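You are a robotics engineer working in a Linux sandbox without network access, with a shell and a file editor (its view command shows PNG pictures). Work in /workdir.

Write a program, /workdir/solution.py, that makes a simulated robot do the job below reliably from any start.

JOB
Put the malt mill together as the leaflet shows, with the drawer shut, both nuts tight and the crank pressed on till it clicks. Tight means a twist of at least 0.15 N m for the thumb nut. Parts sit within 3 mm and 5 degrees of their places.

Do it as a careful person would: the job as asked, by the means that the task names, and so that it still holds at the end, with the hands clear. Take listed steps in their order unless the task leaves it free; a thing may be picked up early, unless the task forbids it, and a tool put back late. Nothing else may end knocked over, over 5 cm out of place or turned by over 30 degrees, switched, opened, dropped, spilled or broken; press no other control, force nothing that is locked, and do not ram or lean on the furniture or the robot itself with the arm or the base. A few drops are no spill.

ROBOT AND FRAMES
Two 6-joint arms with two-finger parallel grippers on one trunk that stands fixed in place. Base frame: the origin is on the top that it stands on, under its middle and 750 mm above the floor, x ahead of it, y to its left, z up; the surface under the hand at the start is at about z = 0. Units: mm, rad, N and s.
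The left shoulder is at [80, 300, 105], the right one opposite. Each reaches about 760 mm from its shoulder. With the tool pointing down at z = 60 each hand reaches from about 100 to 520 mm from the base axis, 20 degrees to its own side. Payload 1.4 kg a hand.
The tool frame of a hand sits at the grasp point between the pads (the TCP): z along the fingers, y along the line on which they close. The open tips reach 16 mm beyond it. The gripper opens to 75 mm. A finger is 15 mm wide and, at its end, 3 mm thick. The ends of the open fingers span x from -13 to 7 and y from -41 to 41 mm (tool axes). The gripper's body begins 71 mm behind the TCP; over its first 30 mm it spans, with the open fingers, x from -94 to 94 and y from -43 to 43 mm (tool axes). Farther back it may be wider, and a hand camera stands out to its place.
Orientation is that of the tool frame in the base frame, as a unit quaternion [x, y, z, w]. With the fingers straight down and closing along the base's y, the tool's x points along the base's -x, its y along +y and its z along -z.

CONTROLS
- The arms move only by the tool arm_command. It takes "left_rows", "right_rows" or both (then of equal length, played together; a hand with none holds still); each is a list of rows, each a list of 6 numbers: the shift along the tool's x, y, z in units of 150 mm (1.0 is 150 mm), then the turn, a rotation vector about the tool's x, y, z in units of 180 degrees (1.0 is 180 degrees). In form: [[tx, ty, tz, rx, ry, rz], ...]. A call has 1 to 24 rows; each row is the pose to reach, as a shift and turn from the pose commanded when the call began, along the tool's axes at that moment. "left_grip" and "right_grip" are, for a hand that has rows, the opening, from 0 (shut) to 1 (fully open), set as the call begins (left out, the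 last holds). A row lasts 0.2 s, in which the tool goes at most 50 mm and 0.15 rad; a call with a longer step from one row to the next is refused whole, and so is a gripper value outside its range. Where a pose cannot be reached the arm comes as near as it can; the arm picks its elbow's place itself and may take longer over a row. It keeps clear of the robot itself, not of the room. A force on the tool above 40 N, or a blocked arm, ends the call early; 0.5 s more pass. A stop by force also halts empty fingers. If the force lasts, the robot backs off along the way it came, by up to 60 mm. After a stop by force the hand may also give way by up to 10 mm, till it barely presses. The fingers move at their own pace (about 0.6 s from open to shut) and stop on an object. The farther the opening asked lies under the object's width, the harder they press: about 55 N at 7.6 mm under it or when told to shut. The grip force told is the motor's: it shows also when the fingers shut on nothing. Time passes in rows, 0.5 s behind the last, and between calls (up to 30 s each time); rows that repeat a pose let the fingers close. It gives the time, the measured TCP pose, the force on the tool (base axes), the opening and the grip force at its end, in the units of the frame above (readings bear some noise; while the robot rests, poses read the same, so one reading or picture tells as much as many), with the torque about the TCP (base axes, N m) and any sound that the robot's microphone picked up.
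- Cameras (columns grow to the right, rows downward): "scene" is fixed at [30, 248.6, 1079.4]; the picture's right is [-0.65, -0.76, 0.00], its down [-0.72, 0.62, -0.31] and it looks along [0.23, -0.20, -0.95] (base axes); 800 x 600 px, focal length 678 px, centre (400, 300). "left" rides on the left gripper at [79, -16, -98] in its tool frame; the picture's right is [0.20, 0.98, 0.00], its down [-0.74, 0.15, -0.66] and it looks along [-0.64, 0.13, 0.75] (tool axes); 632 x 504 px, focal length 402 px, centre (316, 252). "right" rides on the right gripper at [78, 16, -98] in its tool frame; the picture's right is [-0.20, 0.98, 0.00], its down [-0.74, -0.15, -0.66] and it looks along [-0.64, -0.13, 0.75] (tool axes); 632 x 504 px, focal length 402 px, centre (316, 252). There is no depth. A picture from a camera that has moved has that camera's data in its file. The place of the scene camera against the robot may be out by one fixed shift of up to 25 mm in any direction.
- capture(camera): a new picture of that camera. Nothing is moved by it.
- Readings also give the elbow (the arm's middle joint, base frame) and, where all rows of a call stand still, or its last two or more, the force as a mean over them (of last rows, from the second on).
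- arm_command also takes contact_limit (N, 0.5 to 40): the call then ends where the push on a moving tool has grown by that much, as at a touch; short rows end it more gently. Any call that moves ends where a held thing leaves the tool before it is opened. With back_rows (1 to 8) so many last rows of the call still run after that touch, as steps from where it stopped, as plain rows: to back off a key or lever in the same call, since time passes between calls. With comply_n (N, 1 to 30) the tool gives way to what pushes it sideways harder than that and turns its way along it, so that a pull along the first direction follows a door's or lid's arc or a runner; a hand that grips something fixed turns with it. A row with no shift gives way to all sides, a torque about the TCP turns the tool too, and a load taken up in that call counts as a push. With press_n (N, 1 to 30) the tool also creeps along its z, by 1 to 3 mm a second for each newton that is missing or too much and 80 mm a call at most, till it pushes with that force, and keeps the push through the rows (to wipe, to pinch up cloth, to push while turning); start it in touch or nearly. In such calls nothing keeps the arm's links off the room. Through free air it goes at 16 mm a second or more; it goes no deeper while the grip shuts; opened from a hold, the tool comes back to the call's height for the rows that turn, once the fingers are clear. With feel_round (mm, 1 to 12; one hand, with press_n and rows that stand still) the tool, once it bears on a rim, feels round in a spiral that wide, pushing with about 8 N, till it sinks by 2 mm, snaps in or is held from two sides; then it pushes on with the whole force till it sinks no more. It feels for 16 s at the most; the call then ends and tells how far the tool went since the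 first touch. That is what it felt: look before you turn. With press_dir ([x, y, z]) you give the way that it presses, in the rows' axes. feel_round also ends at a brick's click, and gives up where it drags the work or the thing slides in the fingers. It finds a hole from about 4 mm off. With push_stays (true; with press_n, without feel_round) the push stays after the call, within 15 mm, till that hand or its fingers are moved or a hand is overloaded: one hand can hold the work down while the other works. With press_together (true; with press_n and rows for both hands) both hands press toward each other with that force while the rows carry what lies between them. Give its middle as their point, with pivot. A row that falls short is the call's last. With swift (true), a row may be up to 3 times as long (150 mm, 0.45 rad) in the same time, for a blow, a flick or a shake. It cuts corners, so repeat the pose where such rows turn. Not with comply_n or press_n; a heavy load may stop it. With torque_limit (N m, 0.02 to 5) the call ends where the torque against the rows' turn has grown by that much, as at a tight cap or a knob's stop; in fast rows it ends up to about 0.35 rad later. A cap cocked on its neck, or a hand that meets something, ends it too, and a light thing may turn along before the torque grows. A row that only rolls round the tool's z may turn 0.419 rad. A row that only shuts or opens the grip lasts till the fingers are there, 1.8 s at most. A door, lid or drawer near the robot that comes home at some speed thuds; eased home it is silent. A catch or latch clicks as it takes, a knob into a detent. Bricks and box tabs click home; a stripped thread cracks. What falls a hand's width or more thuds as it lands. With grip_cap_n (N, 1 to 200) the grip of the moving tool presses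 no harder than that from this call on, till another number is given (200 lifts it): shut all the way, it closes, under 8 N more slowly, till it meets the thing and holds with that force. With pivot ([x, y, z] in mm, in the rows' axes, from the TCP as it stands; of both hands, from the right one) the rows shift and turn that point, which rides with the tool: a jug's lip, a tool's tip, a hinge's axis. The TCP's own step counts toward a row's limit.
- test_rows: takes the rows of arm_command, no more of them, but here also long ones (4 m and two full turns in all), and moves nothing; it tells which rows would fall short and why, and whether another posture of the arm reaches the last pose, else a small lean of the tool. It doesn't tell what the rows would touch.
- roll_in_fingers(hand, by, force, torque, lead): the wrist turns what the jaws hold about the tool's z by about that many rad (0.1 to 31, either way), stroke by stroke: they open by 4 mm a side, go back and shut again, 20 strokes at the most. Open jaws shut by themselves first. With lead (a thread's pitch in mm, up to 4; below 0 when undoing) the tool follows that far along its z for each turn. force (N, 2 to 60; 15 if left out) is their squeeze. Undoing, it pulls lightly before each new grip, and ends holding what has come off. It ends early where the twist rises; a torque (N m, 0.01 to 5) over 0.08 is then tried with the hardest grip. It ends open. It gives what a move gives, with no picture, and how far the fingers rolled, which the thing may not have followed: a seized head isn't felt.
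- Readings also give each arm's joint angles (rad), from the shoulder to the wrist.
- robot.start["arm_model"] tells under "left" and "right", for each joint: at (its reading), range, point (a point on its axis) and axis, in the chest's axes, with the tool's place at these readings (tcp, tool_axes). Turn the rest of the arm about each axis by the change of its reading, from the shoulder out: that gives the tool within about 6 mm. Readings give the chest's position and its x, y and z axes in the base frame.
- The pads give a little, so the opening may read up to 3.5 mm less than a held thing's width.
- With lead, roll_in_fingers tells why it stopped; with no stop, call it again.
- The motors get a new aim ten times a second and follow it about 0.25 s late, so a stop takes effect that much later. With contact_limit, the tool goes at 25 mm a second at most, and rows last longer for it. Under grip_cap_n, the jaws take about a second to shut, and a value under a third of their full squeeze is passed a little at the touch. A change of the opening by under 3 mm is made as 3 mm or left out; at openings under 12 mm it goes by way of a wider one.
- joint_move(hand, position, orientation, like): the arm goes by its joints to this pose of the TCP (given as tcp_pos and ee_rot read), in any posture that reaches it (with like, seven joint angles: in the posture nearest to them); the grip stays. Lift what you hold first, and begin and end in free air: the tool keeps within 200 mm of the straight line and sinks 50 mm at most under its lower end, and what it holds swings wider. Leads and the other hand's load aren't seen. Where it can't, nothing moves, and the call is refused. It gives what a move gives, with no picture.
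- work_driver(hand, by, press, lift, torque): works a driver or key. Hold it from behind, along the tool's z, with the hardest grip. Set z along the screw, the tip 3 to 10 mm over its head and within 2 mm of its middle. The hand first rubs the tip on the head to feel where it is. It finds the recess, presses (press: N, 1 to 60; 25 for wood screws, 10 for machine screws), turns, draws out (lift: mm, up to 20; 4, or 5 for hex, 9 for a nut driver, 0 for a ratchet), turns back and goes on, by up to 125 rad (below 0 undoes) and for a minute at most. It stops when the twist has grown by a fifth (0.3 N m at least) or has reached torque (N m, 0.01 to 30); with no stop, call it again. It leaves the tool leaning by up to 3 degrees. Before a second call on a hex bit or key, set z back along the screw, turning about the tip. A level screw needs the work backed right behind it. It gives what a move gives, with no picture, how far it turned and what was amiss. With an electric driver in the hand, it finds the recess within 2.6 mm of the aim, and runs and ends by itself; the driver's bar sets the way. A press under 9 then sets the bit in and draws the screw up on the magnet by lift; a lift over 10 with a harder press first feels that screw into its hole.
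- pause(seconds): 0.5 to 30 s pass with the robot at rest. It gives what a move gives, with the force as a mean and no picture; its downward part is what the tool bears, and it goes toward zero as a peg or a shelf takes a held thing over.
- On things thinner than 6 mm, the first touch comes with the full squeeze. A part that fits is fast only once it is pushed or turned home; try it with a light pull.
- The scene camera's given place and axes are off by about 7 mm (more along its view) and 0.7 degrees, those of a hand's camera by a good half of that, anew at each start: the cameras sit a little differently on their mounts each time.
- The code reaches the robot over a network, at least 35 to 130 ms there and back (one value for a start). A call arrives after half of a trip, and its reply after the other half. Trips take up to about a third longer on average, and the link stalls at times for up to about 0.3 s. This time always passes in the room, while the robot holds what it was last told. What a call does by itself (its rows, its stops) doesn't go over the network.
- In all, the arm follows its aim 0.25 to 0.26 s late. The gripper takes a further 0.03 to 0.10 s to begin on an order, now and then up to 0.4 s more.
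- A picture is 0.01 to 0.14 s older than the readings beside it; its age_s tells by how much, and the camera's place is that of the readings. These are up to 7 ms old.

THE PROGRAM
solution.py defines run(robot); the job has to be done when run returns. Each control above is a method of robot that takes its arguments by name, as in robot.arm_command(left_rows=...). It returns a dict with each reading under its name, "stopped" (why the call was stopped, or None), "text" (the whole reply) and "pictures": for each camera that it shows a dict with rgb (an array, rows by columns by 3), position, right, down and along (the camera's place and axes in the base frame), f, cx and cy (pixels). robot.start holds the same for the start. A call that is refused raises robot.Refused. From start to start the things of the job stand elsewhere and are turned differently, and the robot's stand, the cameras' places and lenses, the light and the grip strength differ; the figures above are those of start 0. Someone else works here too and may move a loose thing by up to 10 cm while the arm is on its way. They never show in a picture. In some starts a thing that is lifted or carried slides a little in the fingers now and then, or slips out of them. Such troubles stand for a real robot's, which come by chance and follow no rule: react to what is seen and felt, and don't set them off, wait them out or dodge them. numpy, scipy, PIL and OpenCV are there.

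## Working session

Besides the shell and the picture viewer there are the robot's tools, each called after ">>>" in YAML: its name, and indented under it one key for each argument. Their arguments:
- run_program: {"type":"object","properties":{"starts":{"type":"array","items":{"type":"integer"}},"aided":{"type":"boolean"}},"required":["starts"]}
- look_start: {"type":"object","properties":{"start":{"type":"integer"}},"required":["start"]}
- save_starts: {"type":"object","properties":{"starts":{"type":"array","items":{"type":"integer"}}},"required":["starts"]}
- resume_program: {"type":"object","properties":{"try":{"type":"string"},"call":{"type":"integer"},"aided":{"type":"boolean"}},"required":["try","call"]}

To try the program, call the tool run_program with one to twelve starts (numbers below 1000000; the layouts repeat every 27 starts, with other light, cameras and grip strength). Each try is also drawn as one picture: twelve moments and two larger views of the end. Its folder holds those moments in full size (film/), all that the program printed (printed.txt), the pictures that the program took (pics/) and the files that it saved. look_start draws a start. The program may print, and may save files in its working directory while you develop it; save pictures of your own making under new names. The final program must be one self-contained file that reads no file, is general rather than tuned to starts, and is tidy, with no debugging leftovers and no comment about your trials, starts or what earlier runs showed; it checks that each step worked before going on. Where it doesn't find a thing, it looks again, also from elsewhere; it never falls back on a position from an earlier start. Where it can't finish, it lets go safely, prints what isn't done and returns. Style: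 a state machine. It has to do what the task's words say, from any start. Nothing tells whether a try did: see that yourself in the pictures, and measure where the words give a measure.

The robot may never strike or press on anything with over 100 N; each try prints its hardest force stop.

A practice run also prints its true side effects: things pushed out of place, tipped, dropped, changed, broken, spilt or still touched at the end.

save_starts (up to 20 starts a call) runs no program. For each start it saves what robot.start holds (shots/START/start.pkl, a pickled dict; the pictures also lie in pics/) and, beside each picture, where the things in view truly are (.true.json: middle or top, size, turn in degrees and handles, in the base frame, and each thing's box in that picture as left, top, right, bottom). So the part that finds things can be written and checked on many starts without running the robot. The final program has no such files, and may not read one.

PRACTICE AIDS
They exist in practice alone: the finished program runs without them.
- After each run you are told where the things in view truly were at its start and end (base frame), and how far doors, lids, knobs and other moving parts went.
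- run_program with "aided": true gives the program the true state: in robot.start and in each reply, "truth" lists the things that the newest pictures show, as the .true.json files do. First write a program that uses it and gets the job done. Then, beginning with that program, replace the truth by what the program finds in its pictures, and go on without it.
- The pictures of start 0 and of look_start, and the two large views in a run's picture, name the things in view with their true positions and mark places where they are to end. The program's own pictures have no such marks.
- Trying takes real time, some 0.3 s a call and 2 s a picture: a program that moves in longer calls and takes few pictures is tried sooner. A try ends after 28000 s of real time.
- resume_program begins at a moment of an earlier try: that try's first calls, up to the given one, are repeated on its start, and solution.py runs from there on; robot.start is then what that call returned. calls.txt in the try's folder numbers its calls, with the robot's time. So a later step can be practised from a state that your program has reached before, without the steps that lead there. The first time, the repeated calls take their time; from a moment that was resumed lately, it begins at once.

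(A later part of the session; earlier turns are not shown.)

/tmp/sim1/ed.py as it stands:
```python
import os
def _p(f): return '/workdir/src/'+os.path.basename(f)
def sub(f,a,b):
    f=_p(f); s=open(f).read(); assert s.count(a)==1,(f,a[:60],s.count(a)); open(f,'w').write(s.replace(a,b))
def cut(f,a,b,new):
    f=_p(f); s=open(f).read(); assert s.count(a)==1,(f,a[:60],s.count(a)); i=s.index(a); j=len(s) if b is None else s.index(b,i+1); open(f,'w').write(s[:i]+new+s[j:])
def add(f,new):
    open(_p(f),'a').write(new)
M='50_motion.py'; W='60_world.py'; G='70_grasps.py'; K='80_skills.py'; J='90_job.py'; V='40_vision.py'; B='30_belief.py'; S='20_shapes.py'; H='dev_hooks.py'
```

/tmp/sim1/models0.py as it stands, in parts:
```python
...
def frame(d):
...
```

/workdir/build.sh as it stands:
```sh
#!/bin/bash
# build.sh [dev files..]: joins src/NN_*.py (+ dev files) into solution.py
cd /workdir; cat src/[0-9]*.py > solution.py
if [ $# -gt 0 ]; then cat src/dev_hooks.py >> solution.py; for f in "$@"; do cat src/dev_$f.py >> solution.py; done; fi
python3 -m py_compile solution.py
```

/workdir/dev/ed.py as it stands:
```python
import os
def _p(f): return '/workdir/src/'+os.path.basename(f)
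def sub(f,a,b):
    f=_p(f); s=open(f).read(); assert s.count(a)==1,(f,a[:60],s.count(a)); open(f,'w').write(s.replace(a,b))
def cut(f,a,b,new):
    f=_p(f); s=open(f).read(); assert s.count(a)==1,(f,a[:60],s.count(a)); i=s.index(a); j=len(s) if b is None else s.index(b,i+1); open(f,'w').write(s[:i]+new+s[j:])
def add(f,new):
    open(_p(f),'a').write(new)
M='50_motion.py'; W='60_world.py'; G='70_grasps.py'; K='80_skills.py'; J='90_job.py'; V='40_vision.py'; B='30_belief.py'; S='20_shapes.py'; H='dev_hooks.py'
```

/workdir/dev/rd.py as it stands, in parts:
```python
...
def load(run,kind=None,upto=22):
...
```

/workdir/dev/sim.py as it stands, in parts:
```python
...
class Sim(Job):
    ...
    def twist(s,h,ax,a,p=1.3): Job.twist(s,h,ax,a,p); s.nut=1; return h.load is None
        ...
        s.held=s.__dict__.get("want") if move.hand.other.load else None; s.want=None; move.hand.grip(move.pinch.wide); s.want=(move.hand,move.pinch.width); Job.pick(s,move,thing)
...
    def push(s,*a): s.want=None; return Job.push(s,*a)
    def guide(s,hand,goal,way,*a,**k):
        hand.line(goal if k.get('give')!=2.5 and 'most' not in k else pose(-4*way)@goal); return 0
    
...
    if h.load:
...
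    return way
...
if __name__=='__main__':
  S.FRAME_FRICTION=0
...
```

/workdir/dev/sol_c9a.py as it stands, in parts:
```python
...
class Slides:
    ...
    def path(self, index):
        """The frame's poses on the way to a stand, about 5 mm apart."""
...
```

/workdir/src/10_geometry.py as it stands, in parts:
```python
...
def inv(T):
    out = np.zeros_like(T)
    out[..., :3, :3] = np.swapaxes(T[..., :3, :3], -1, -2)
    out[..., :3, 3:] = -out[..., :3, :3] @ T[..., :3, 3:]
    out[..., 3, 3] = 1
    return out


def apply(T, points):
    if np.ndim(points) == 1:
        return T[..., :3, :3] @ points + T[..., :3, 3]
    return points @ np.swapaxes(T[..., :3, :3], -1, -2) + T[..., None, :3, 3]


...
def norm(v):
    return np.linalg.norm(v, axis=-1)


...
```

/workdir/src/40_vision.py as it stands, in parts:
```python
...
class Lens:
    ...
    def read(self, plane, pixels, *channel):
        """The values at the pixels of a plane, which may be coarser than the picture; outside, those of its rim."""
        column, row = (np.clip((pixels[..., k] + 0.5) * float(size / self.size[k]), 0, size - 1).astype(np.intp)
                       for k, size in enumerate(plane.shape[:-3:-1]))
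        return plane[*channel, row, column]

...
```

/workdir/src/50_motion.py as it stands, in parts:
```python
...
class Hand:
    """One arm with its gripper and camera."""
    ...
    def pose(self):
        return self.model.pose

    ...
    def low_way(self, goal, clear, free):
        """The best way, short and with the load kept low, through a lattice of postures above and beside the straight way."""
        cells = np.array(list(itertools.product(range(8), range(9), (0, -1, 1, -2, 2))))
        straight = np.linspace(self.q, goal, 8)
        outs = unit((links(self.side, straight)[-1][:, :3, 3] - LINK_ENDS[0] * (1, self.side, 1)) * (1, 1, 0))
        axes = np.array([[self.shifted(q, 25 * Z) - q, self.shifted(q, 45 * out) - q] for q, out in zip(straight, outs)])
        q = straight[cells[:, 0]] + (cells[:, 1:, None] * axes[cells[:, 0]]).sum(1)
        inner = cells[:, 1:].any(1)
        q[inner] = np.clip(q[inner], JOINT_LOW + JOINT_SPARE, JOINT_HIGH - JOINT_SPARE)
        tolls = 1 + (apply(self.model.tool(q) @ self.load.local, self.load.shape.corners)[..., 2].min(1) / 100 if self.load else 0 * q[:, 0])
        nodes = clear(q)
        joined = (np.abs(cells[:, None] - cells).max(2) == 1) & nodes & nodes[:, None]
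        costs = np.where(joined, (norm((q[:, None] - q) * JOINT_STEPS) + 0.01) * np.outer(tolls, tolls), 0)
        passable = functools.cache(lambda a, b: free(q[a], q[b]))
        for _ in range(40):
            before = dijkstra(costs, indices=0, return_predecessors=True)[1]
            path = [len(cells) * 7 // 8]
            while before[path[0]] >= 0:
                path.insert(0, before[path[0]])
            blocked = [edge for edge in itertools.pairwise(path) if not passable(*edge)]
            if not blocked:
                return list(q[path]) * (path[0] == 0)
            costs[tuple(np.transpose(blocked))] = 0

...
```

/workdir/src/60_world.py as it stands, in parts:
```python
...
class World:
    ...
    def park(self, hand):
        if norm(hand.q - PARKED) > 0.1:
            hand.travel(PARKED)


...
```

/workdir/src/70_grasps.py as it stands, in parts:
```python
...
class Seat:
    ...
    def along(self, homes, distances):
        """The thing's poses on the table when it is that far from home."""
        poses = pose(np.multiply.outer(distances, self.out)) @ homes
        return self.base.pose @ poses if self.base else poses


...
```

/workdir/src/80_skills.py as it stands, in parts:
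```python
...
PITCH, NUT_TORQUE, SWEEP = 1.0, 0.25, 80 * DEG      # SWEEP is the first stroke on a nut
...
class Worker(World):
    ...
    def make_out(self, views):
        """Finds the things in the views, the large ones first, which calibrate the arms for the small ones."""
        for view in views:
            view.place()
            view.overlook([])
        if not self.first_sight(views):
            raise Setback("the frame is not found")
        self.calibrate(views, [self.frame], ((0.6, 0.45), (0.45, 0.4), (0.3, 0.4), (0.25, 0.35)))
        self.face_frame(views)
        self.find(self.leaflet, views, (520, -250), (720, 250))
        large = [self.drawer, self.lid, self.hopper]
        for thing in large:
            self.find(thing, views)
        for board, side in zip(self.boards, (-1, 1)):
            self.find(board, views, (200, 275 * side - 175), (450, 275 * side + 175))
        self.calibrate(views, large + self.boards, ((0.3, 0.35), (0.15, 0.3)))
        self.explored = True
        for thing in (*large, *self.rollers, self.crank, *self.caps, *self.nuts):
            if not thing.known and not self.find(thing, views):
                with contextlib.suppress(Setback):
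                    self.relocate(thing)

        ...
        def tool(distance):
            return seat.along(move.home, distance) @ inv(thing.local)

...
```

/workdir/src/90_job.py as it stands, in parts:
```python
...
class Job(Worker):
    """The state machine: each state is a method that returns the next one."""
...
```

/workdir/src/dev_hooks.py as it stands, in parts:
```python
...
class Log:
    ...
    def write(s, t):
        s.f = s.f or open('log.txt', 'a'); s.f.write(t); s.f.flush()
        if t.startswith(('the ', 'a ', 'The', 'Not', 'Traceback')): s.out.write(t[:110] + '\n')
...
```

```bash
cd /workdir/dev; export OMP_NUM_THREADS=1 OPENBLAS_NUM_THREADS=1; cat summ.py; cat >> sim.py <<'E'
E
python3 - <<'E'
s=open('sim.py').read()
s=s.replace("    def push(s,*a)","    def start_nut(s,m,seat): s.guide(m.hand,seat.along(m.home,m.short)@inv(m.hand.load.local),-Z); Job.twist(s,m.hand,s.frame.pose@m.home,SWEEP,.8)\n    def push(s,*a)")
s=s.replace("if __name__=='__main__':","""_route=Hand.route; _any=Hand.any_way
def route(h,goal):
    t0=time.time(); way=_route(h,goal)
    if h.load:
        q=np.vstack([np.linspace(a,b,12) for a,b in itertools.pairwise([h.q,*way])]); T=h.model.tool(q)@h.load.local; z=apply(T,h.load.shape.corners)[...,2].min(1)
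        print('    carry',h.load.name,len(way),'z %.0f %.0f %.0f'%(z[0],z.max(),z[-1]),'len %.0f/%.0f'%(norm(np.diff(T[:,:3,3],axis=0)).sum(),norm((T[0]-T[-1])[:3,3])),'%.1fs'%(time.time()-t0))
    return way
def anyw(h,*a): print('    RRT',h.load and h.load.name); return _any(h,*a)
Hand.route=route; Hand.any_way=anyw
if __name__=='__main__':""")
open('sim.py','w').write(s)
E
(python3 -u sim.py "[11,13,2,6,21,20]" > s1.txt 2>&1 &) ; timeout 560 python3 -u sim.py "[8,19,12,22,9,15]" > s2.txt 2>&1; python3 summ.py s1.txt; python3 summ.py s2.txt; grep -h "carry\|RRT" s1.txt | head -70
```

```text
import sys,re
for f in sys.argv[1:]:
    out=''
    for l in open(f):
        l=l.rstrip()
        if l.startswith('=='): out+='\n'+l[10:]+':'
        elif m:=re.match(r'\s+stand \[\s*(\S+)\s+(\S+)\s*\] (\S+)',l): out+=' @%d,%d,%d'%tuple(float(x) for x in m.groups())
        elif m:=re.match(r'\s+fetch (\w+).*? (\S+) (left|right) .*lean (\d+) (\S+)',l): out+=' %s%s%s/%s%s'%(m[1][:3],m[3][0].upper(),m[2],m[4],'*' if m[5]=='stopover' else '')
        elif m:=re.match(r'\s+stroke (\w)\w+ (\d+)',l): out+='(%s%s)'%m.groups()
        elif m:=re.match(r'\s+regrasp (\S+) stopover (\S+) passing (\S+)',l): out+='[%s s%s p%s]'%m.groups()
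        elif re.match(r'\s+haul',l): out+='d'
        elif re.match(r'\s+\d+ s',l): out+=l
        elif not l.startswith('   ') and 'put together' not in l: out+=' !'+l[:70]
    print(out)

11: @347,87,-100d draL1.9/15 !Traceback (most recent call last): !  File "/workdir/solution.py", line 2482, in run !  File "/workdir/solution.py", line 2561, in fetch !  File "/workdir/dev/sim.py", line 20, in pick !  File "/workdir/solution.py", line 2052, in pick !  File "/workdir/solution.py", line 1139, in travel !  File "/workdir/dev/sim.py", line 28, in route !  File "/workdir/solution.py", line 1013, in route !  File "/workdir/solution.py", line 1040, in low_way !TypeError: can't multiply sequence by non-int of type 'numpy.bool' !the drawer: can't multiply sequence by non-int of type 'numpy.bool' draL1.9/15 !Traceback (most recent call last): !  File "/workdir/solution.py", line 2482, in run !  File "/workdir/solution.py", line 2561, in fetch !  File "/workdir/dev/sim.py", line 20, in pick !  File "/workdir/solution.py", line 2052, in pick !  File "/workdir/solution.py", line 1139, in travel !  File "/workdir/dev/sim.py", line 28, in route !  File "/workdir/solution.py", line 1013, in route !  File "/workdir/solution.py", line 1040, in low_way !TypeError: can't multiply sequence by non-int of type 'numpy.bool' !the drawer: can't multiply sequence by non-int of type 'numpy.bool' draL1.9/15 !Traceback (most recent call last): !  File "/workdir/solution.py", line 2482, in run !  File "/workdir/solution.py", line 2561, in fetch !  File "/workdir/dev/sim.py", line 20, in pick !  File "/workdir/solution.py", line 2052, in pick !  File "/workdir/solution.py", line 1139, in travel !  File "/workdir/dev/sim.py", line 28, in route !  File "/workdir/solution.py", line 1013, in route !  File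 "/workdir/solution.py", line 1040, in low_way !TypeError: can't multiply sequence by non-int of type 'numpy.bool' !the drawer: can't multiply sequence by non-int of type 'numpy.bool' draL1.9/15 !Traceback (most recent call last): !  File "/workdir/solution.py", line 2482, in run !  File "/workdir/solution.py", line 2561, in fetch !  File "/workdir/dev/sim.py", line 20, in pick !  File "/workdir/solution.py", line 2052, in pick !  File "/workdir/solution.py", line 1139, in travel !  File "/workdir/dev/sim.py", line 28, in route !  File "/workdir/solution.py", line 1013, in route !  File "/workdir/solution.py", line 1040, in low_way !TypeError: can't multiply sequence by non-int of type 'numpy.bool' !the drawer: can't multiply sequence by non-int of type 'numpy.bool' draL1.9/15 !Traceback (most recent call last): !  File "/workdir/solution.py", line 2482, in run !  File "/workdir/solution.py", line 2561, in fetch !  File "/workdir/dev/sim.py", line 20, in pick !  File "/workdir/solution.py", line 2052, in pick !  File "/workdir/solution.py", line 1139, in travel !  File "/workdir/dev/sim.py", line 28, in route !  File "/workdir/solution.py", line 1013, in route !  File "/workdir/solution.py", line 1040, in low_way !TypeError: can't multiply sequence by non-int of type 'numpy.bool' !the drawer: can't multiply sequence by non-int of type 'numpy.bool' draL1.9/15 !Traceback (most recent call last): !  File "/workdir/solution.py", line 2482, in run !  File "/workdir/solution.py", line 2561, in fetch !  File "/workdir/dev/sim.py", line 20, in pick !  File "/workdir/solution.py", line 2052, in pick !  File "/workdir/solution.py", line 1139, in travel !  File "/workdir/dev/sim.py", line 28, in route !  File "/workdir/solution.py", line 1013, in route !  File "/workdir/solution.py",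 line 1040, in low_way !TypeError: can't multiply sequence by non-int of type 'numpy.bool' !the drawer: can't multiply sequence by non-int of type 'numpy.bool' draL1.9/15 !Traceback (most recent call last): !  File "/workdir/solution.py", line 2482, in run !  File "/workdir/solution.py", line 2561, in fetch !  File "/workdir/dev/sim.py", line 20, in pick !  File "/workdir/solution.py", line 2052, in pick !  File "/workdir/solution.py", line 1139, in travel !  File "/workdir/dev/sim.py", line 28, in route !  File "/workdir/solution.py", line 1013, in route !  File "/workdir/solution.py", line 1040, in low_way !TypeError: can't multiply sequence by non-int of type 'numpy.bool' !the drawer: can't multiply sequence by non-int of type 'numpy.bool' draL1.9/15 !Traceback (most recent call last): !  File "/workdir/solution.py", line 2482, in run !  File "/workdir/solution.py", line 2561, in fetch !  File "/workdir/dev/sim.py", line 20, in pick !  File "/workdir/solution.py", line 2052, in pick !  File "/workdir/solution.py", line 1139, in travel !  File "/workdir/dev/sim.py", line 28, in route !  File "/workdir/solution.py", line 1013, in route !  File "/workdir/solution.py", line 1040, in low_way !TypeError: can't multiply sequence by non-int of type 'numpy.bool' !the drawer: can't multiply sequence by non-int of type 'numpy.bool' draL1.9/15 !Traceback (most recent call last): !  File "/workdir/solution.py", line 2482, in run !  File "/workdir/solution.py", line 2561, in fetch !  File "/workdir/dev/sim.py", line 20, in pick !  File "/workdir/solution.py", line 2052, in pick !  File "/workdir/solution.py", line 1139, in travel !  File "/workdir/dev/sim.py", line 28, in route !  File "/workdir/solution.py", line 1013, in route !  File "/workdir/solution.py", line 1040, in low_way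 !TypeError: can't multiply sequence by non-int of type 'numpy.bool' !the drawer: can't multiply sequence by non-int of type 'numpy.bool' !Traceback (most recent call last): !  File "/workdir/solution.py", line 2482, in run !  File "/workdir/solution.py", line 2663, in finish !  File "/workdir/solution.py", line 1634, in park !  File "/workdir/solution.py", line 1139, in travel !  File "/workdir/dev/sim.py", line 28, in route !  File "/workdir/solution.py", line 1013, in route !  File "/workdir/solution.py", line 1040, in low_way !TypeError: can't multiply sequence by non-int of type 'numpy.bool' !the drawer: can't multiply sequence by non-int of type 'numpy.bool' !Traceback (most recent call last): !  File "/workdir/solution.py", line 2482, in run !  File "/workdir/solution.py", line 2663, in finish !  File "/workdir/solution.py", line 1634, in park !  File "/workdir/solution.py", line 1139, in travel !  File "/workdir/dev/sim.py", line 28, in route !  File "/workdir/solution.py", line 1013, in route !  File "/workdir/solution.py", line 1040, in low_way !TypeError: can't multiply sequence by non-int of type 'numpy.bool' !the drawer: can't multiply sequence by non-int of type 'numpy.bool' !Traceback (most recent call last): !  File "/workdir/solution.py", line 2482, in run !  File "/workdir/solution.py", line 2663, in finish !  File "/workdir/solution.py", line 1634, in park !  File "/workdir/solution.py", line 1139, in travel !  File "/workdir/dev/sim.py", line 28, in route !  File "/workdir/solution.py", line 1013, in route !  File "/workdir/solution.py", line 1040, in low_way !TypeError: can't multiply sequence by non-int of type 'numpy.bool' !the drawer: can't multiply sequence by non-int of type 'numpy.bool' !Traceback (most recent call last): !  File "/workdir/solution.py",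 line 2482, in run !  File "/workdir/solution.py", line 2663, in finish !  File "/workdir/solution.py", line 1634, in park !  File "/workdir/solution.py", line 1139, in travel !  File "/workdir/dev/sim.py", line 28, in route !  File "/workdir/solution.py", line 1013, in route !  File "/workdir/solution.py", line 1040, in low_way !TypeError: can't multiply sequence by non-int of type 'numpy.bool' !the drawer: can't multiply sequence by non-int of type 'numpy.bool' !Traceback (most recent call last): !  File "/workdir/solution.py", line 2482, in run !  File "/workdir/solution.py", line 2663, in finish !  File "/workdir/solution.py", line 1634, in park !  File "/workdir/solution.py", line 1139, in travel !  File "/workdir/dev/sim.py", line 28, in route !  File "/workdir/solution.py", line 1013, in route !  File "/workdir/solution.py", line 1040, in low_way !TypeError: can't multiply sequence by non-int of type 'numpy.bool' !the drawer: can't multiply sequence by non-int of type 'numpy.bool' !Traceback (most recent call last): !  File "/workdir/solution.py", line 2482, in run !  File "/workdir/solution.py", line 2663, in finish !  File "/workdir/solution.py", line 1634, in park !  File "/workdir/solution.py", line 1139, in travel !  File "/workdir/dev/sim.py", line 28, in route !  File "/workdir/solution.py", line 1013, in route !  File "/workdir/solution.py", line 1040, in low_way !TypeError: can't multiply sequence by non-int of type 'numpy.bool' !the drawer: can't multiply sequence by non-int of type 'numpy.bool' !Traceback (most recent call last): !  File "/workdir/solution.py", line 2482, in run !  File "/workdir/solution.py", line 2663, in finish !  File "/workdir/solution.py", line 1634, in park !  File "/workdir/solution.py", line 1139, in travel !  File "/workdir/dev/sim.py",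 line 28, in route !  File "/workdir/solution.py", line 1013, in route !  File "/workdir/solution.py", line 1040, in low_way !TypeError: can't multiply sequence by non-int of type 'numpy.bool' !the drawer: can't multiply sequence by non-int of type 'numpy.bool' !Traceback (most recent call last): !  File "/workdir/solution.py", line 2482, in run !  File "/workdir/solution.py", line 2663, in finish !  File "/workdir/solution.py", line 1634, in park !  File "/workdir/solution.py", line 1139, in travel !  File "/workdir/dev/sim.py", line 28, in route !  File "/workdir/solution.py", line 1013, in route !  File "/workdir/solution.py", line 1040, in low_way !TypeError: can't multiply sequence by non-int of type 'numpy.bool' !the drawer: can't multiply sequence by non-int of type 'numpy.bool' !Traceback (most recent call last): !  File "/workdir/solution.py", line 2482, in run !  File "/workdir/solution.py", line 2663, in finish !  File "/workdir/solution.py", line 1634, in park !  File "/workdir/solution.py", line 1139, in travel !  File "/workdir/dev/sim.py", line 28, in route !  File "/workdir/solution.py", line 1013, in route !  File "/workdir/solution.py", line 1040, in low_way !TypeError: can't multiply sequence by non-int of type 'numpy.bool' !the drawer: can't multiply sequence by non-int of type 'numpy.bool' !Traceback (most recent call last): !  File "/workdir/solution.py", line 2482, in run !  File "/workdir/solution.py", line 2663, in finish !  File "/workdir/solution.py", line 1634, in park !  File "/workdir/solution.py", line 1139, in travel !  File "/workdir/dev/sim.py", line 28, in route !  File "/workdir/solution.py", line 1013, in route !  File "/workdir/solution.py", line 1040, in low_way !TypeError: can't multiply sequence by non-int of type 'numpy.bool' !the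 drawer: can't multiply sequence by non-int of type 'numpy.bool' !Traceback (most recent call last): !  File "/workdir/solution.py", line 2482, in run !  File "/workdir/solution.py", line 2663, in finish !  File "/workdir/solution.py", line 1634, in park !  File "/workdir/solution.py", line 1139, in travel !  File "/workdir/dev/sim.py", line 28, in route !  File "/workdir/solution.py", line 1013, in route !  File "/workdir/solution.py", line 1040, in low_way !TypeError: can't multiply sequence by non-int of type 'numpy.bool' !the drawer: can't multiply sequence by non-int of type 'numpy.bool' !Traceback (most recent call last): !  File "/workdir/solution.py", line 2482, in run !  File "/workdir/solution.py", line 2663, in finish !  File "/workdir/solution.py", line 1634, in park !  File "/workdir/solution.py", line 1139, in travel !  File "/workdir/dev/sim.py", line 28, in route !  File "/workdir/solution.py", line 1013, in route !  File "/workdir/solution.py", line 1040, in low_way !TypeError: can't multiply sequence by non-int of type 'numpy.bool' !the drawer: can't multiply sequence by non-int of type 'numpy.bool' !Traceback (most recent call last): !  File "/workdir/solution.py", line 2482, in run !  File "/workdir/solution.py", line 2663, in finish !  File "/workdir/solution.py", line 1634, in park !  File "/workdir/solution.py", line 1139, in travel !  File "/workdir/dev/sim.py", line 28, in route !  File "/workdir/solution.py", line 1013, in route !  File "/workdir/solution.py", line 1040, in low_way !TypeError: can't multiply sequence by non-int of type 'numpy.bool' !the drawer: can't multiply sequence by non-int of type 'numpy.bool' !Traceback (most recent call last): !  File "/workdir/solution.py", line 2482, in run !  File "/workdir/solution.py", line 2663, in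 finish !  File "/workdir/solution.py", line 1634, in park !  File "/workdir/solution.py", line 1139, in travel !  File "/workdir/dev/sim.py", line 28, in route !  File "/workdir/solution.py", line 1013, in route !  File "/workdir/solution.py", line 1040, in low_way !TypeError: can't multiply sequence by non-int of type 'numpy.bool' !the drawer: can't multiply sequence by non-int of type 'numpy.bool' !Traceback (most recent call last): !  File "/workdir/solution.py", line 2482, in run !  File "/workdir/solution.py", line 2663, in finish !  File "/workdir/solution.py", line 1634, in park !  File "/workdir/solution.py", line 1139, in travel !  File "/workdir/dev/sim.py", line 28, in route !  File "/workdir/solution.py", line 1013, in route !  File "/workdir/solution.py", line 1040, in low_way !TypeError: can't multiply sequence by non-int of type 'numpy.bool' !the drawer: can't multiply sequence by non-int of type 'numpy.bool' !Traceback (most recent call last): !  File "/workdir/solution.py", line 2482, in run !  File "/workdir/solution.py", line 2663, in finish !  File "/workdir/solution.py", line 1634, in park !  File "/workdir/solution.py", line 1139, in travel !  File "/workdir/dev/sim.py", line 28, in route !  File "/workdir/solution.py", line 1013, in route !  File "/workdir/solution.py", line 1040, in low_way !TypeError: can't multiply sequence by non-int of type 'numpy.bool' !the drawer: can't multiply sequence by non-int of type 'numpy.bool' !Traceback (most recent call last): !  File "/workdir/solution.py", line 2482, in run !  File "/workdir/solution.py", line 2663, in finish !  File "/workdir/solution.py", line 1634, in park !  File "/workdir/solution.py", line 1139, in travel !  File "/workdir...
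< truncated lines 15-18 >
...f type 'numpy.bool' !Traceback (most recent call last): !  File "/workdir/solution.py", line 2482, in run !  File "/workdir/solution.py", line 2663, in finish !  File "/workdir/solution.py", line 1634, in park !  File "/workdir/solution.py", line 1139, in travel !  File "/workdir/dev/sim.py", line 28, in route !  File "/workdir/solution.py", line 1013, in route !  File "/workdir/solution.py", line 1040, in low_way !TypeError: can't multiply sequence by non-int of type 'numpy.bool' !the drawer: can't multiply sequence by non-int of type 'numpy.bool' !Traceback (most recent call last): !  File "/workdir/solution.py", line 2482, in run !  File "/workdir/solution.py", line 2663, in finish !  File "/workdir/solution.py", line 1634, in park !  File "/workdir/solution.py", line 1139, in travel !  File "/workdir/dev/sim.py", line 28, in route !  File "/workdir/solution.py", line 1013, in route !  File "/workdir/solution.py", line 1040, in low_way !TypeError: can't multiply sequence by non-int of type 'numpy.bool' !the drawer: can't multiply sequence by non-int of type 'numpy.bool' !Traceback (most recent call last): !  File "/workdir/solution.py", line 2482, in run !  File "/workdir/solution.py", line 2663, in finish !  File "/workdir/solution.py", line 1634, in park !  File "/workdir/solution.py", line 1139, in travel !  File "/workdir/dev/sim.py", line 28, in route !  File "/workdir/solution.py", line 1013, in route !  File "/workdir/solution.py", line 1040, in low_way !TypeError: can't multiply sequence by non-int of type 'numpy.bool' !the drawer: can't multiply sequence by non-int of type 'numpy.bool' !Traceback (most recent call last): !  File "/workdir/solution.py", line 2482, in run !  File "/workdir/solution.py", line 2663, in finish !  File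 "/workdir/solution.py", line 1634, in park !  File "/workdir/solution.py", line 1139, in travel !  File "/workdir/dev/sim.py", line 28, in route !  File "/workdir/solution.py", line 1013, in route !  File "/workdir/solution.py", line 1040, in low_way !TypeError: can't multiply sequence by non-int of type 'numpy.bool' !the drawer: can't multiply sequence by non-int of type 'numpy.bool' !Traceback (most recent call last): !  File "/workdir/solution.py", line 2482, in run !  File "/workdir/solution.py", line 2663, in finish !  File "/workdir/solution.py", line 1634, in park !  File "/workdir/solution.py", line 1139, in travel !  File "/workdir/dev/sim.py", line 28, in route !  File "/workdir/solution.py", line 1013, in route !  File "/workdir/solution.py", line 1040, in low_way !TypeError: can't multiply sequence by non-int of type 'numpy.bool' !the drawer: can't multiply sequence by non-int of type 'numpy.bool' !Traceback (most recent call last): !  File "/workdir/solution.py", line 2482, in run !  File "/workdir/solution.py", line 2663, in finish !  File "/workdir/solution.py", line 1634, in park !  File "/workdir/solution.py", line 1139, in travel !  File "/workdir/dev/sim.py", line 28, in route !  File "/workdir/solution.py", line 1013, in route !  File "/workdir/solution.py", line 1040, in low_way !TypeError: can't multiply sequence by non-int of type 'numpy.bool' !the drawer: can't multiply sequence by non-int of type 'numpy.bool' !Traceback (most recent call last): !  File "/workdir/solution.py", line 2482, in run !  File "/workdir/solution.py", line 2663, in finish !  File "/workdir/solution.py", line 1634, in park !  File "/workdir/solution.py", line 1139, in travel !  File "/workdir/dev/sim.py", line 28, in route !  File "/workdir/solution.py", line 1013, in route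 !  File "/workdir/solution.py", line 1040, in low_way !TypeError: can't multiply sequence by non-int of type 'numpy.bool' !the drawer: can't multiply sequence by non-int of type 'numpy.bool' !Traceback (most recent call last): !  File "/workdir/solution.py", line 2482, in run !  File "/workdir/solution.py", line 2663, in finish !  File "/workdir/solution.py", line 1634, in park !  File "/workdir/solution.py", line 1139, in travel !  File "/workdir/dev/sim.py", line 28, in route !  File "/workdir/solution.py", line 1013, in route !  File "/workdir/solution.py", line 1040, in low_way !TypeError: can't multiply sequence by non-int of type 'numpy.bool' !the drawer: can't multiply sequence by non-int of type 'numpy.bool' !Traceback (most recent call last): !  File "/workdir/solution.py", line 2482, in run !  File "/workdir/solution.py", line 2663, in finish !  File "/workdir/solution.py", line 1634, in park !  File "/workdir/solution.py", line 1139, in travel !  File "/workdir/dev/sim.py", line 28, in route !  File "/workdir/solution.py", line 1013, in route !  File "/workdir/solution.py", line 1040, in low_way !TypeError: can't multiply sequence by non-int of type 'numpy.bool' !the drawer: can't multiply sequence by non-int of type 'numpy.bool' !Traceback (most recent call last): !  File "/workdir/solution.py", line 2482, in run !  File "/workdir/solution.py", line 2663, in finish !  File "/workdir/solution.py", line 1634, in park !  File "/workdir/solution.py", line 1139, in travel !  File "/workdir/dev/sim.py", line 28, in route !  File "/workdir/solution.py", line 1013, in route !  File "/workdir/solution.py", line 1040, in low_way !TypeError: can't multiply sequence by non-int of type 'numpy.bool' !the drawer: can't multiply sequence by non-int of type 'numpy.bool' !Traceback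 (most recent call last): !  File "/workdir/solution.py", line 2482, in run !  File "/workdir/solution.py", line 2663, in finish !  File "/workdir/solution.py", line 1634, in park !  File "/workdir/solution.py", line 1139, in travel !  File "/workdir/dev/sim.py", line 28, in route !  File "/workdir/solution.py", line 1013, in route !  File "/workdir/solution.py", line 1040, in low_way !TypeError: can't multiply sequence by non-int of type 'numpy.bool' !the drawer: can't multiply sequence by non-int of type 'numpy.bool' !Traceback (most recent call last): !  File "/workdir/solution.py", line 2482, in run !  File "/workdir/solution.py", line 2663, in finish !  File "/workdir/solution.py", line 1634, in park !  File "/workdir/solution.py", line 1139, in travel !  File "/workdir/dev/sim.py", line 28, in route !  File "/workdir/solution.py", line 1013, in route !  File "/workdir/solution.py", line 1040, in low_way !TypeError: can't multiply sequence by non-int of type 'numpy.bool' !the drawer: can't multiply sequence by non-int of type 'numpy.bool' !Traceback (most recent call last): !  File "/workdir/solution.py", line 2482, in run !  File "/workdir/solution.py", line 2663, in finish !  File "/workdir/solution.py", line 1634, in park !  File "/workdir/solution.py", line 1139, in travel !  File "/workdir/dev/sim.py", line 28, in route !  File "/workdir/solution.py", line 1013, in route !  File "/workdir/solution.py", line 1040, in low_way !TypeError: can't multiply sequence by non-int of type 'numpy.bool' !the drawer: can't multiply sequence by non-int of type 'numpy.bool' !Traceback (most recent call last): !  File "/workdir/solution.py", line 2482, in run !  File "/workdir/solution.py", line 2663, in finish !  File "/workdir/solution.py", line 1634, in park !  File "/workdir/solution.py",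 line 1139, in travel !  File "/workdir/dev/sim.py", line 28, in route !  File "/workdir/solution.py", line 1013, in route !  File "/workdir/solution.py", line 1040, in low_way !TypeError: can't multiply sequence by non-int of type 'numpy.bool' !the drawer: can't multiply sequence by non-int of type 'numpy.bool' !Traceback (most recent call last): !  File "/workdir/solution.py", line 2482, in run !  File "/workdir/solution.py", line 2663, in finish !  File "/workdir/solution.py", line 1634, in park !  File "/workdir/solution.py", line 1139, in travel !  File "/workdir/dev/sim.py", line 28, in route !  File "/workdir/solution.py", line 1013, in route !  File "/workdir/solution.py", line 1040, in low_way !TypeError: can't multiply sequence by non-int of type 'numpy.bool' !the drawer: can't multiply sequence by non-int of type 'numpy.bool' !Traceback (most recent call last): !  File "/workdir/solution.py", line 2482, in run !  File "/workdir/solution.py", line 2663, in finish !  File "/workdir/solution.py", line 1634, in park !  File "/workdir/solution.py", line 1139, in travel !  File "/workdir/dev/sim.py", line 28, in route !  File "/workdir/solution.py", line 1013, in route !  File "/workdir/solution.py", line 1040, in low_way !TypeError: can't multiply sequence by non-int of type 'numpy.bool' !the drawer: can't multiply sequence by non-int of type 'numpy.bool' !Traceback (most recent call last): !  File "/workdir/solution.py", line 2482, in run !  File "/workdir/solution.py", line 2663, in finish !  File "/workdir/solution.py", line 1634, in park !  File "/workdir/solution.py", line 1139, in travel !  File "/workdir/dev/sim.py", line 28, in route !  File "/workdir/solution.py", line 1013, in route !  File "/workdir/solution.py", line 1040, in low_way !TypeError: can't multiply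 sequence by non-int of type 'numpy.bool' !the drawer: can't multiply sequence by non-int of type 'numpy.bool' !Traceback (most recent call last): !  File "/workdir/solution.py", line 2482, in run !  File "/workdir/solution.py", line 2663, in finish !  File "/workdir/solution.py", line 1634, in park !  File "/workdir/solution.py", line 1139, in travel !  File "/workdir/dev/sim.py", line 28, in route !  File "/workdir/solution.py", line 1013, in route !  File "/workdir/solution.py", line 1040, in low_way !TypeError: can't multiply sequence by non-int of type 'numpy.bool' !the drawer: can't multiply sequence by non-int of type 'numpy.bool' !Traceback (most recent call last): !  File "/workdir/solution.py", line 2482, in run !  File "/workdir/solution.py", line 2663, in finish !  File "/workdir/solution.py", line 1634, in park !  File "/workdir/solution.py", line 1139, in travel !  File "/workdir/dev/sim.py", line 28, in route !  File "/workdir/solution.py", line 1013, in route !  File "/workdir/solution.py", line 1040, in low_way !TypeError: can't multiply sequence by non-int of type 'numpy.bool' !the drawer: can't multiply sequence by non-int of type 'numpy.bool' !Traceback (most recent call last): !  File "/workdir/solution.py", line 2482, in run !  File "/workdir/solution.py", line 2663, in finish !  File "/workdir/solution.py", line 1634, in park !  File "/workdir/solution.py", line 1139, in travel !  File "/workdir/dev/sim.py", line 28, in route !  File "/workdir/solution.py", line 1013, in route !  File "/workdir/solution.py", line 1040, in low_way !TypeError: can't multiply sequence by non-int of type 'numpy.bool' !the drawer: can't multiply sequence by non-int of type 'numpy.bool' !Traceback (most recent call last): !  File "/workdir/solution.py", line 2482, in run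 !  File "/workdir/solution.py", line 2663, in finish !  File "/workdir/solution.py", line 1634, in park !  File "/workdir/solution.py", line 1139, in travel !  File "/workdir/dev/sim.py", line 28, in route !  File "/workdir/solution.py", line 1013, in route !  File "/workdir/solution.py", line 1040, in low_way !TypeError: can't multiply sequence by non-int of type 'numpy.bool' !the drawer: can't multiply sequence by non-int of type 'numpy.bool' !Traceback (most recent call last): !  File "/workdir/solution.py", line 2482, in run !  File "/workdir/solution.py", line 2663, in finish !  File "/workdir/solution.py", line 1634, in park !  File "/workdir/solution.py", line 1139, in travel !  File "/workdir/dev/sim.py", line 28, in route !  File "/workdir/solution.py", line 1013, in route !  File "/workdir/solution.py", line 1040, in low_way !TypeError: can't multiply sequence by non-int of type 'numpy.bool' !the drawer: can't multiply sequence by non-int of type 'numpy.bool' !Traceback (most recent call last): !  File "/workdir/solution.py", line 2482, in run !  File "/workdir/solution.py", line 2663, in finish !  File "/workdir/solution.py", line 1634, in park !  File "/workdir/solution.py", line 1139, in travel !  File "/workdir/dev/sim.py", line 28, in route !  File "/workdir/solution.py", line 1013, in route !  File "/workdir/solution.py", line 1040, in low_way !TypeError: can't multiply sequence by non-int of type 'numpy.bool' !the drawer: can't multiply sequence by non-int of type 'numpy.bool' !Traceback (most recent call last): !  File "/workdir/solution.py", line 2482, in run !  File "/workdir/solution.py", line 2663, in finish !  File "/workdir/solution.py", line 1634, in park !  File "/workdir/solution.py", line 1139, in travel !  File "/workdir/dev/sim.py", line 28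, in route !  File "/workdir/solution.py", line 1013, in route !  File "/workdir/solution.py", line 1040, in low_way !TypeError: can't multiply sequence by non-int of type 'numpy.bool' !the drawer: can't multiply sequence by non-int of type 'numpy.bool' !Traceback (most recent call last): !  File "/workdir/solution.py", line 2482, in run !  File "/workdir/solution.py", line 2663, in finish !  File "/workdir/solution.py", line 1634, in park !  File "/workdir/solution.py", line 1139, in travel !  File "/workdir/dev/sim.py", line 28, in route !  File "/workdir/solution.py", line 1013, in route !  File "/workdir/solution.py", line 1040, in low_way !TypeError: can't multiply sequence by non-int of type 'numpy.bool' !the drawer: can't multiply sequence by non-int of type 'numpy.bool' !Traceback (most recent call last): !  File "/workdir/solution.py", line 2482, in run !  File "/workdir/solution.py", line 2663, in finish !  File "/workdir/solution.py", line 1634, in park !  File "/workdir/solution.py", line 1139, in travel !  File "/workdir/dev/sim.py", line 28, in route !  File "/workdir/solution.py", line 1013, in route !  File "/workdir/solution.py", line 1040, in low_way !TypeError: can't multiply sequence by non-int of type 'numpy.bool' !the drawer: can't multiply sequence by non-int of type 'numpy.bool' !Traceback (most recent call last): !  File "/workdir/solution.py", line 2482, in run !  File "/workdir/solution.py", line 2663, in finish !  File "/workdir/solution.py", line 1634, in park !  File "/workdir/solution.py", line 1139, in travel !  File "/workdir/dev/sim.py", line 28, in route !  File "/workdir/solution.py", line 1013, in route !  File "/workdir/solution.py", line 1040, in low_way !TypeError: can't multiply sequence by non-int of type 'numpy.bool' !the drawer: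 can't multiply sequence by non-int of type 'numpy.bool' !Traceback (most recent call last): !  File "/workdir/solution.py", line 2482, in run !  File "/workdir/solution.py", line 2663, in finish !  File "/workdir/solution.py", line 1634, in park !  File "/workdir/solution.py", line 1139, in travel !  File "/workdir/dev/sim.py", line 28, in route !  File "/workdir/solution.py", line 1013, in route !  File "/workdir/solution.py", line 1040, in low_way !TypeError: can't multiply sequence by non-int of type 'numpy.bool' !the drawer: can't multiply sequence by non-int of type 'numpy.bool'
```

```bash
cd /workdir/dev; export OMP_NUM_THREADS=1 OPENBLAS_NUM_THREADS=1; pkill -f sim.py; cat > e108.py <<'E'
from ed import *
sub(M,'return list(q[path]) * (path[0] == 0)','return None if path[0] else list(q[path])')
sub(J,'''        with contextlib.suppress(Setback):
            if self.holder:''','''        with contextlib.suppress(Exception):
            if self.holder:''')
sub(J,'''            with contextlib.suppress(Setback):
                self.park(hand)''','''            with contextlib.suppress(Exception):
                self.park(hand)''')
E
python3 e108.py; sed -i 's/^    print(out)/    print("\\n".join(l[:420] for l in out.split("\\n")))/' summ.py; cd ..; ./build.sh 0; cd dev; (timeout 560 python3 -u sim.py "[11,13,2,6,21,20]" > s1.txt 2>&1 &) ; timeout 560 python3 -u sim.py "[8,19,12,22,9,15]" > s2.txt 2>&1; python3 summ.py s1.txt | head -8; python3 summ.py s2.txt | head -8; grep -h "carry\|RRT" s1.txt | head -36; grep -c RRT s1.txt s2.txt
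```

```text
11: @347,87,-100d draL1.9/15 @187,47,-11d driR1.1/0 shoL2.2/15 capR2.3/23 capR1.9/23 nutL2.3/30(l105) nutR1.7/23(l140) craR3.0/30 hopL1.7/45 lidL1.5/38   54 s
13: @334,56,-75d draL1.3/23 @194,16,-14d driR1.1/0 shoL2.5/30 capR2.0/15 capR2.3/15 nutL2.5/30(l94) nutR12.1/7*[inf s10.6 pinf] nutR6.5/15*[inf s5.9 pinf] nutR1.5/22(l135) craR2.9/30 hopL1.7/45 lidL1.6/38   101 s
2: @298,-21,-120d draL1.3/15 @218,-11,-20d driR0.9/8 shoL2.8/31 capR1.9/15 capR7.6/8*[inf s53.6 p5.6] nutR2.0/30(l100) nutR1.6/15(r135) craR2.8/22 hopL2.0/45 lidL1.4/38   57 s
6: @362,-89,-73d draR2.0/22 @312,-99,-43d driR1.0/8 shoR3.2/8 capR1.6/23 capR1.7/15 nutR1.6/22(r135) nutR1.6/15(r135) craR2.7/22 hopR1.9/45 lidL2.0/45   35 s
21: @352,13,-75d draL1.2/8 @202,-7,-14d driR1.1/0 shoL2.8/31 capR1.9/15 capR6.9/8*[inf s53.8 p5.7] nutR2.1/30(l94) nutR1.6/23(r135) craR2.8/22 hopL1.8/45 lidL1.5/38   60 s
20: @347,2,-89d draL1.3/23 @227,-8,-19d driR1.5/31 shoL2.7/30 capR1.8/15 capR1.8/15 nutR2.1/30(l100) nutR11.9/15*[inf s10.7 pinf] nutR6.5/23*[inf s5.8 pinf] nutR1.5/14(r135) craR2.8/15 hopL1.8/53 lidL1.3/38   90 s

8: @366,-115,-87d draL1.5/15 @336,-115,-47d driR0.9/8 shoR3.1/0 capR1.9/15 capR1.8/15 nutR1.5/23(r140) nutR1.6/23(r135) craR2.9/30 hopR2.0/45 lidL2.0/45   47 s
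19: @401,-4,-92d draL3.0/22 @191,-4,-13d driR1.1/0 shoL2.8/31 capR1.8/15 capR7.0/0*[inf s53.5 p5.4] nutL3.1/30(l80) nutR12.1/22*[inf s10.8 pinf] nutR6.5/22*[inf s5.8 pinf] nutR1.5/14(r140) craR2.8/22 hopL1.7/45 lidL1.6/38   115 s
12: @348,-56,-83d draL1.6/8 @278,-56,-32d driR1.1/17 shoR3.4/17 capR5.5/0[inf s5.0 pinf] capR1.6/15 capR10.1/0*[inf s53.8 p8.8] nutR1.6/23(r140) nutR6.3/0*[inf s5.2 pinf] nutR1.6/15(r135) craR2.8/22 hopR2.3/45 lidL1.5/38   116 s
22: @333,87,-92d draL1.9/38 @183,57,-2d driR1.2/0 shoL2.2/15 capR2.5/23 capR2.1/23 nutL2.2/23(l105) nutR13.1/38*[inf s11.4 pinf] nutR6.7/15*[inf s6.0 pinf] nutR1.7/14(l140) craR3.1/30 hopL2.0/45 lidL1.6/38   89 s
9: @161,-16,93dd draL1.2/15 @193,-5,-13dd driR1.1/0 shoL2.7/30 capR1.7/15 capR2.0/23 !a thumb nut: the nut 2 is not where it was !a thumb nut: the nut 2 is not where it was
    RRT drawer
    carry drawer 4 z 44 144 8 len 630/294 2.2s
    carry drive roller 2 z 49 158 152 len 315/294 0.3s
    carry short roller 3 z 49 174 152 len 316/265 0.7s
    RRT cap 1
    carry cap 1 2 z 39 262 154 len 548/398 1.1s
    carry cap 2 1 z 47 154 154 len 317/309 0.0s
    carry nut 2 2 z 44 174 174 len 336/283 0.7s
    carry nut 1 3 z 44 174 174 len 204/176 0.6s
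    carry crank 1 z 43 77 77 len 254/249 0.1s
    carry hopper 2 z 43 188 183 len 423/383 0.5s
    carry lid 2 z 52 257 257 len 651/550 0.4s
    RRT drawer
    carry drawer 4 z 44 209 8 len 888/360 3.1s
    carry drive roller 2 z 49 153 152 len 324/309 0.4s
    carry short roller 2 z 49 174 152 len 326/277 0.6s
    carry cap 1 3 z 47 175 154 len 399/364 0.6s
    carry cap 2 3 z 35 176 154 len 239/196 0.6s
    carry nut 2 2 z 44 176 174 len 333/296 0.5s
    carry nut 1 2 z 35 39 25 len 422/364 0.4s
    carry nut 1 1 z 35 35 25 len 132/126 0.0s
    carry nut 1 1 z 35 174 174 len 559/485 0.0s
    carry crank 1 z 43 77 77 len 252/246 0.1s
    carry hopper 3 z 43 187 183 len 401/370 0.4s
    carry lid 2 z 44 257 257 len 704/599 0.3s
    carry drawer 3 z 44 44 8 len 250/242 0.4s
    carry drive roller 2 z 49 176 152 len 379/326 0.4s
    carry short roller 2 z 49 170 152 len 338/293 0.6s
    carry cap 2 3 z 47 178 154 len 458/393 0.6s
    carry cap 1 1 z 41 319 319 len 353/333 0.0s
    carry cap 1 2 z 319 319 154 len 220/207 0.3s
    carry nut 2 2 z 44 174 174 len 396/287 0.6s
    carry nut 1 2 z 43 174 174 len 274/230 0.4s
    carry crank 1 z 43 77 77 len 258/252 0.1s
    carry hopper 2 z 44 186 183 len 353/331 0.5s
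    carry lid 2 z 50 257 257 len 613/538 0.4s
s1.txt:4
s2.txt:4
```

```bash
cd /workdir/dev; pgrep -fa sim.py; grep -n "layout 9" -A45 s2.txt | grep -v "carry\|left \|haul" | cut -c1-170 | head -30; grep -n "layout 13" -A60 s1.txt | grep "fetch nut\|regrasp" | cut -c1-170; cat lay.py | head -30
```

```text
292:== layout 9
293-   stand [161. -16.] 93.99999999999999 from [421.  24.] 174.0
295-      drag lag [ 0.  0. -0.] [ 0. -0.  0.] F [0. 0. 0.] [0. 0. 0.] read [0 0 0] [0 0 0] 21.7 
296-      drag lag [ 0.  0. -0.] [-0.  0. -0.] F [0. 0. 0.] [ 0.  0. -0.] read [0 0 0] [0 0 0] 21.7 
297-      drag lag [-0. -0. -0.] [-0.  0.  0.] F [-0.  0.  0.] [ 0. -0. -0.] read [0 0 0] [0 0 0] 21.7 
298-      drag lag [ 0.  0. -0.] [ 0. -0. -0.] F [0. 0. 0.] [ 0.  0. -0.] read [0 0 0] [0 0 0] 21.7 
299-      drag lag [-0. -0. -0.] [-0.  0. -0.] F [-0. -0.  0.] [ 0. -0. -0.] read [0 0 0] [0 0 0] 21.7 
300-      drag lag [0. 0. 0.] [ 0. -0. -0.] F [0. 0. 0.] [-0.  0.  0.] read [0 0 0] [0 0 0] 21.7 
301-      drag lag [-0. -0. -0.] [-0.  0.  0.] F [0. 0. 0.] [ 0. -0. -0.] read [0 0 0] [0 0 0] 21.7 
302-      drag lag [-0. -0. -0.] [-0.  0.  0.] F [-0. -0.  0.] [ 0.  0. -0.] read [0 0 0] [0 0 0] 21.7 
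303-      drag lag [ 0.  0. -0.] [ 0. -0. -0.] F [0. 0. 0.] [-0.  0.  0.] read [0 0 0] [0 0 0] 21.7 
304-      drag lag [-0. -0. -0.] [-0.  0.  0.] F [0. 0. 0.] [ 0. -0. -0.] read [0 0 0] [0 0 0] 21.7 
305-      drag lag [-0.  0. -0.] [0. 0. 0.] F [0. 0. 0.] [ 0. -0. -0.] read [0 0 0] [0 0 0] 21.7 
306-      drag lag [-0. -0. -0.] [-0.  0. -0.] F [-0. -0.  0.] [ 0. -0. -0.] read [0 0 0] [0 0 0] 21.7 
307-      drag lag [0. 0. 0.] [ 0. -0. -0.] F [0. 0. 0.] [-0.  0.  0.] read [0 0 0] [0 0 0] 21.7 
308-      drag lag [-0.  0. -0.] [0. 0. 0.] F [0. 0. 0.] [ 0. -0. -0.] read [0 0 0] [0 0 0] 21.7 
309-      drag lag [ 0.  0. -0.] [-0.  0.  0.] F [0. 0. 0.] [ 0. -0. -0.] read [0 0 0] [0 0 0] 21.7 
310-      drag lag [-0. -0. -0.] [-0.  0.  0.] F [ 0. -0.  0.] [ 0. -0. -0.] read [0 0 0] [0 0 0] 21.7 
311-      drag lag [ 0.  0. -0.] [-0.  0. -0.] F [0. 0. 0.] [-0.  0.  0.] read [0 0 0] [0 0 0] 21.7 
312-      drag lag [-0. -0. -0.] [ 0. -0.  0.] F [0. 0. 0.] [ 0. -0. -0.] read [0 0 0] [0 0 0] 21.7 
313-      drag lag [ 0.  0. -0.] [-0.  0.  0.] F [0. 0. 0.] [ 0. -0.  0.] read [0 0 0] [0 0 0] 21.7 
314-      drag lag [-0. -0. -0.] [-0.  0.  0.] F [-0. -0.  0.] [ 0. -0.  0.] read [0 0 0] [0 0 0] 21.7 
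315-      drag lag [ 0. -0. -0.] [ 0. -0. -0.] F [ 0. -0.  0.] [-0.  0.  0.] read [0 0 0] [0 0 0] 21.7 
316-      drag lag [-0.  0. -0.] [0. 0. 0.] F [0. 0. 0.] [-0. -0.  0.] read [0 0 0] [0 0 0] 21.7 
318-      drag lag [0. 0. 0.] [-0. -0.  0.] F [0. 0. 0.] [0. 0. 0.] read [0 0 0] [0 0 0] 21.7 
319-      drag lag [-0. -0.  0.] [-0. -0.  0.] F [ 0. -0.  0.] [ 0. -0. -0.] read [0 0 0] [0 0 0] 21.7 
325-   check 1 2 [0. 0. 0. 0. 0. 0.]
326-   stand [193.3  -5.9] -13.664927438435486 from [163.3 -15.9] 96.3350725615646
328-      drag lag [ 0. -0.  0.] [0. 0. 0.] F [ 0. -0.  0.] [0. 0. 0.] read [0 0 0] [0 0 0] 21.7 
329-      drag lag [0. 0. 0.] [0. 0. 0.] F [ 0. -0.  0.] [-0. -0.  0.] read [0 0 0] [0 0 0] 21.7 
114-   fetch nut 2 2.5 left [-1.4  5.3 11.9] lean 30 4.5
119-   fetch nut 1 12.1 right [10.9  1.4  0. ] lean 7 stopover
120-   regrasp inf stopover 10.6 passing inf [ 331.7 -438.3   10.4] [ 1.  0. -0.]
122-   fetch nut 1 6.5 right [10.6 -0.   5.2] lean 15 stopover
123-   regrasp inf stopover 5.9 passing inf [ 208.7 -461.3    9.9] [0.8 0.  0.6]
125-   fetch nut 1 1.5 right [ 5.5 -0.  11.9] lean 22 4.5
from tru import *
def layout(i):
    seen={}
    for k in (i,i+27):
        if k>=40: continue
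        for c in ('scene','left','right'):
            for t in json.load(open(f'/workdir/shots/{k}/pics/000_{c}.true.json'))['things']:
                if t['name'] in SH and not any(u['name']==t['name'] and np.linalg.norm(np.subtract(u['centre'],t['centre']))<15 for u in seen.values()): seen[len(seen)]=t
    return list(seen.values())
def topmap(solids,label='',sc=.26):
    im=np.full((int(760*sc),int(1200*sc),3),235,np.uint8); P=lambda p:np.c_[(600-p[:,1])*sc,(700-p[:,0])*sc].astype(np.int32)
    col={0:(60,140,40),1:(90,190,240),2:(0,170,200),3:(40,70,140),4:(140,140,140),5:(170,190,200),6:(255,255,255),7:(40,40,40)}
    pcs=[(apply(T,p),m) for sh,T in solids+[(S.FIXTURES,np.eye(4))] for p,m in zip(sh.pieces,sh.materials)]
    for p,m in sorted(pcs,key=lambda a:a[0][:,2].max()): cv2.fillConvexPoly(im,cv2.convexHull(P(p)),col[m])
    for sh,T in solids:
        if sh is S.FRAME: a=P(apply(T,np.array([[0,0,0],[0,-90,0.]]))); cv2.arrowedLine(im,tuple(a[0]),tuple(a[1]),(0,0,255),1)
    cv2.putText(im,label,(2,12),0,.45,(0,0,0)); im[:,0]=im[0]=0; return im
if __name__=='__main__':
    mont([topmap([(SH[t['name']],tpose(t)) for t in layout(i)],str(i)) for i in range(27)],5,'../m0.png',1)
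```

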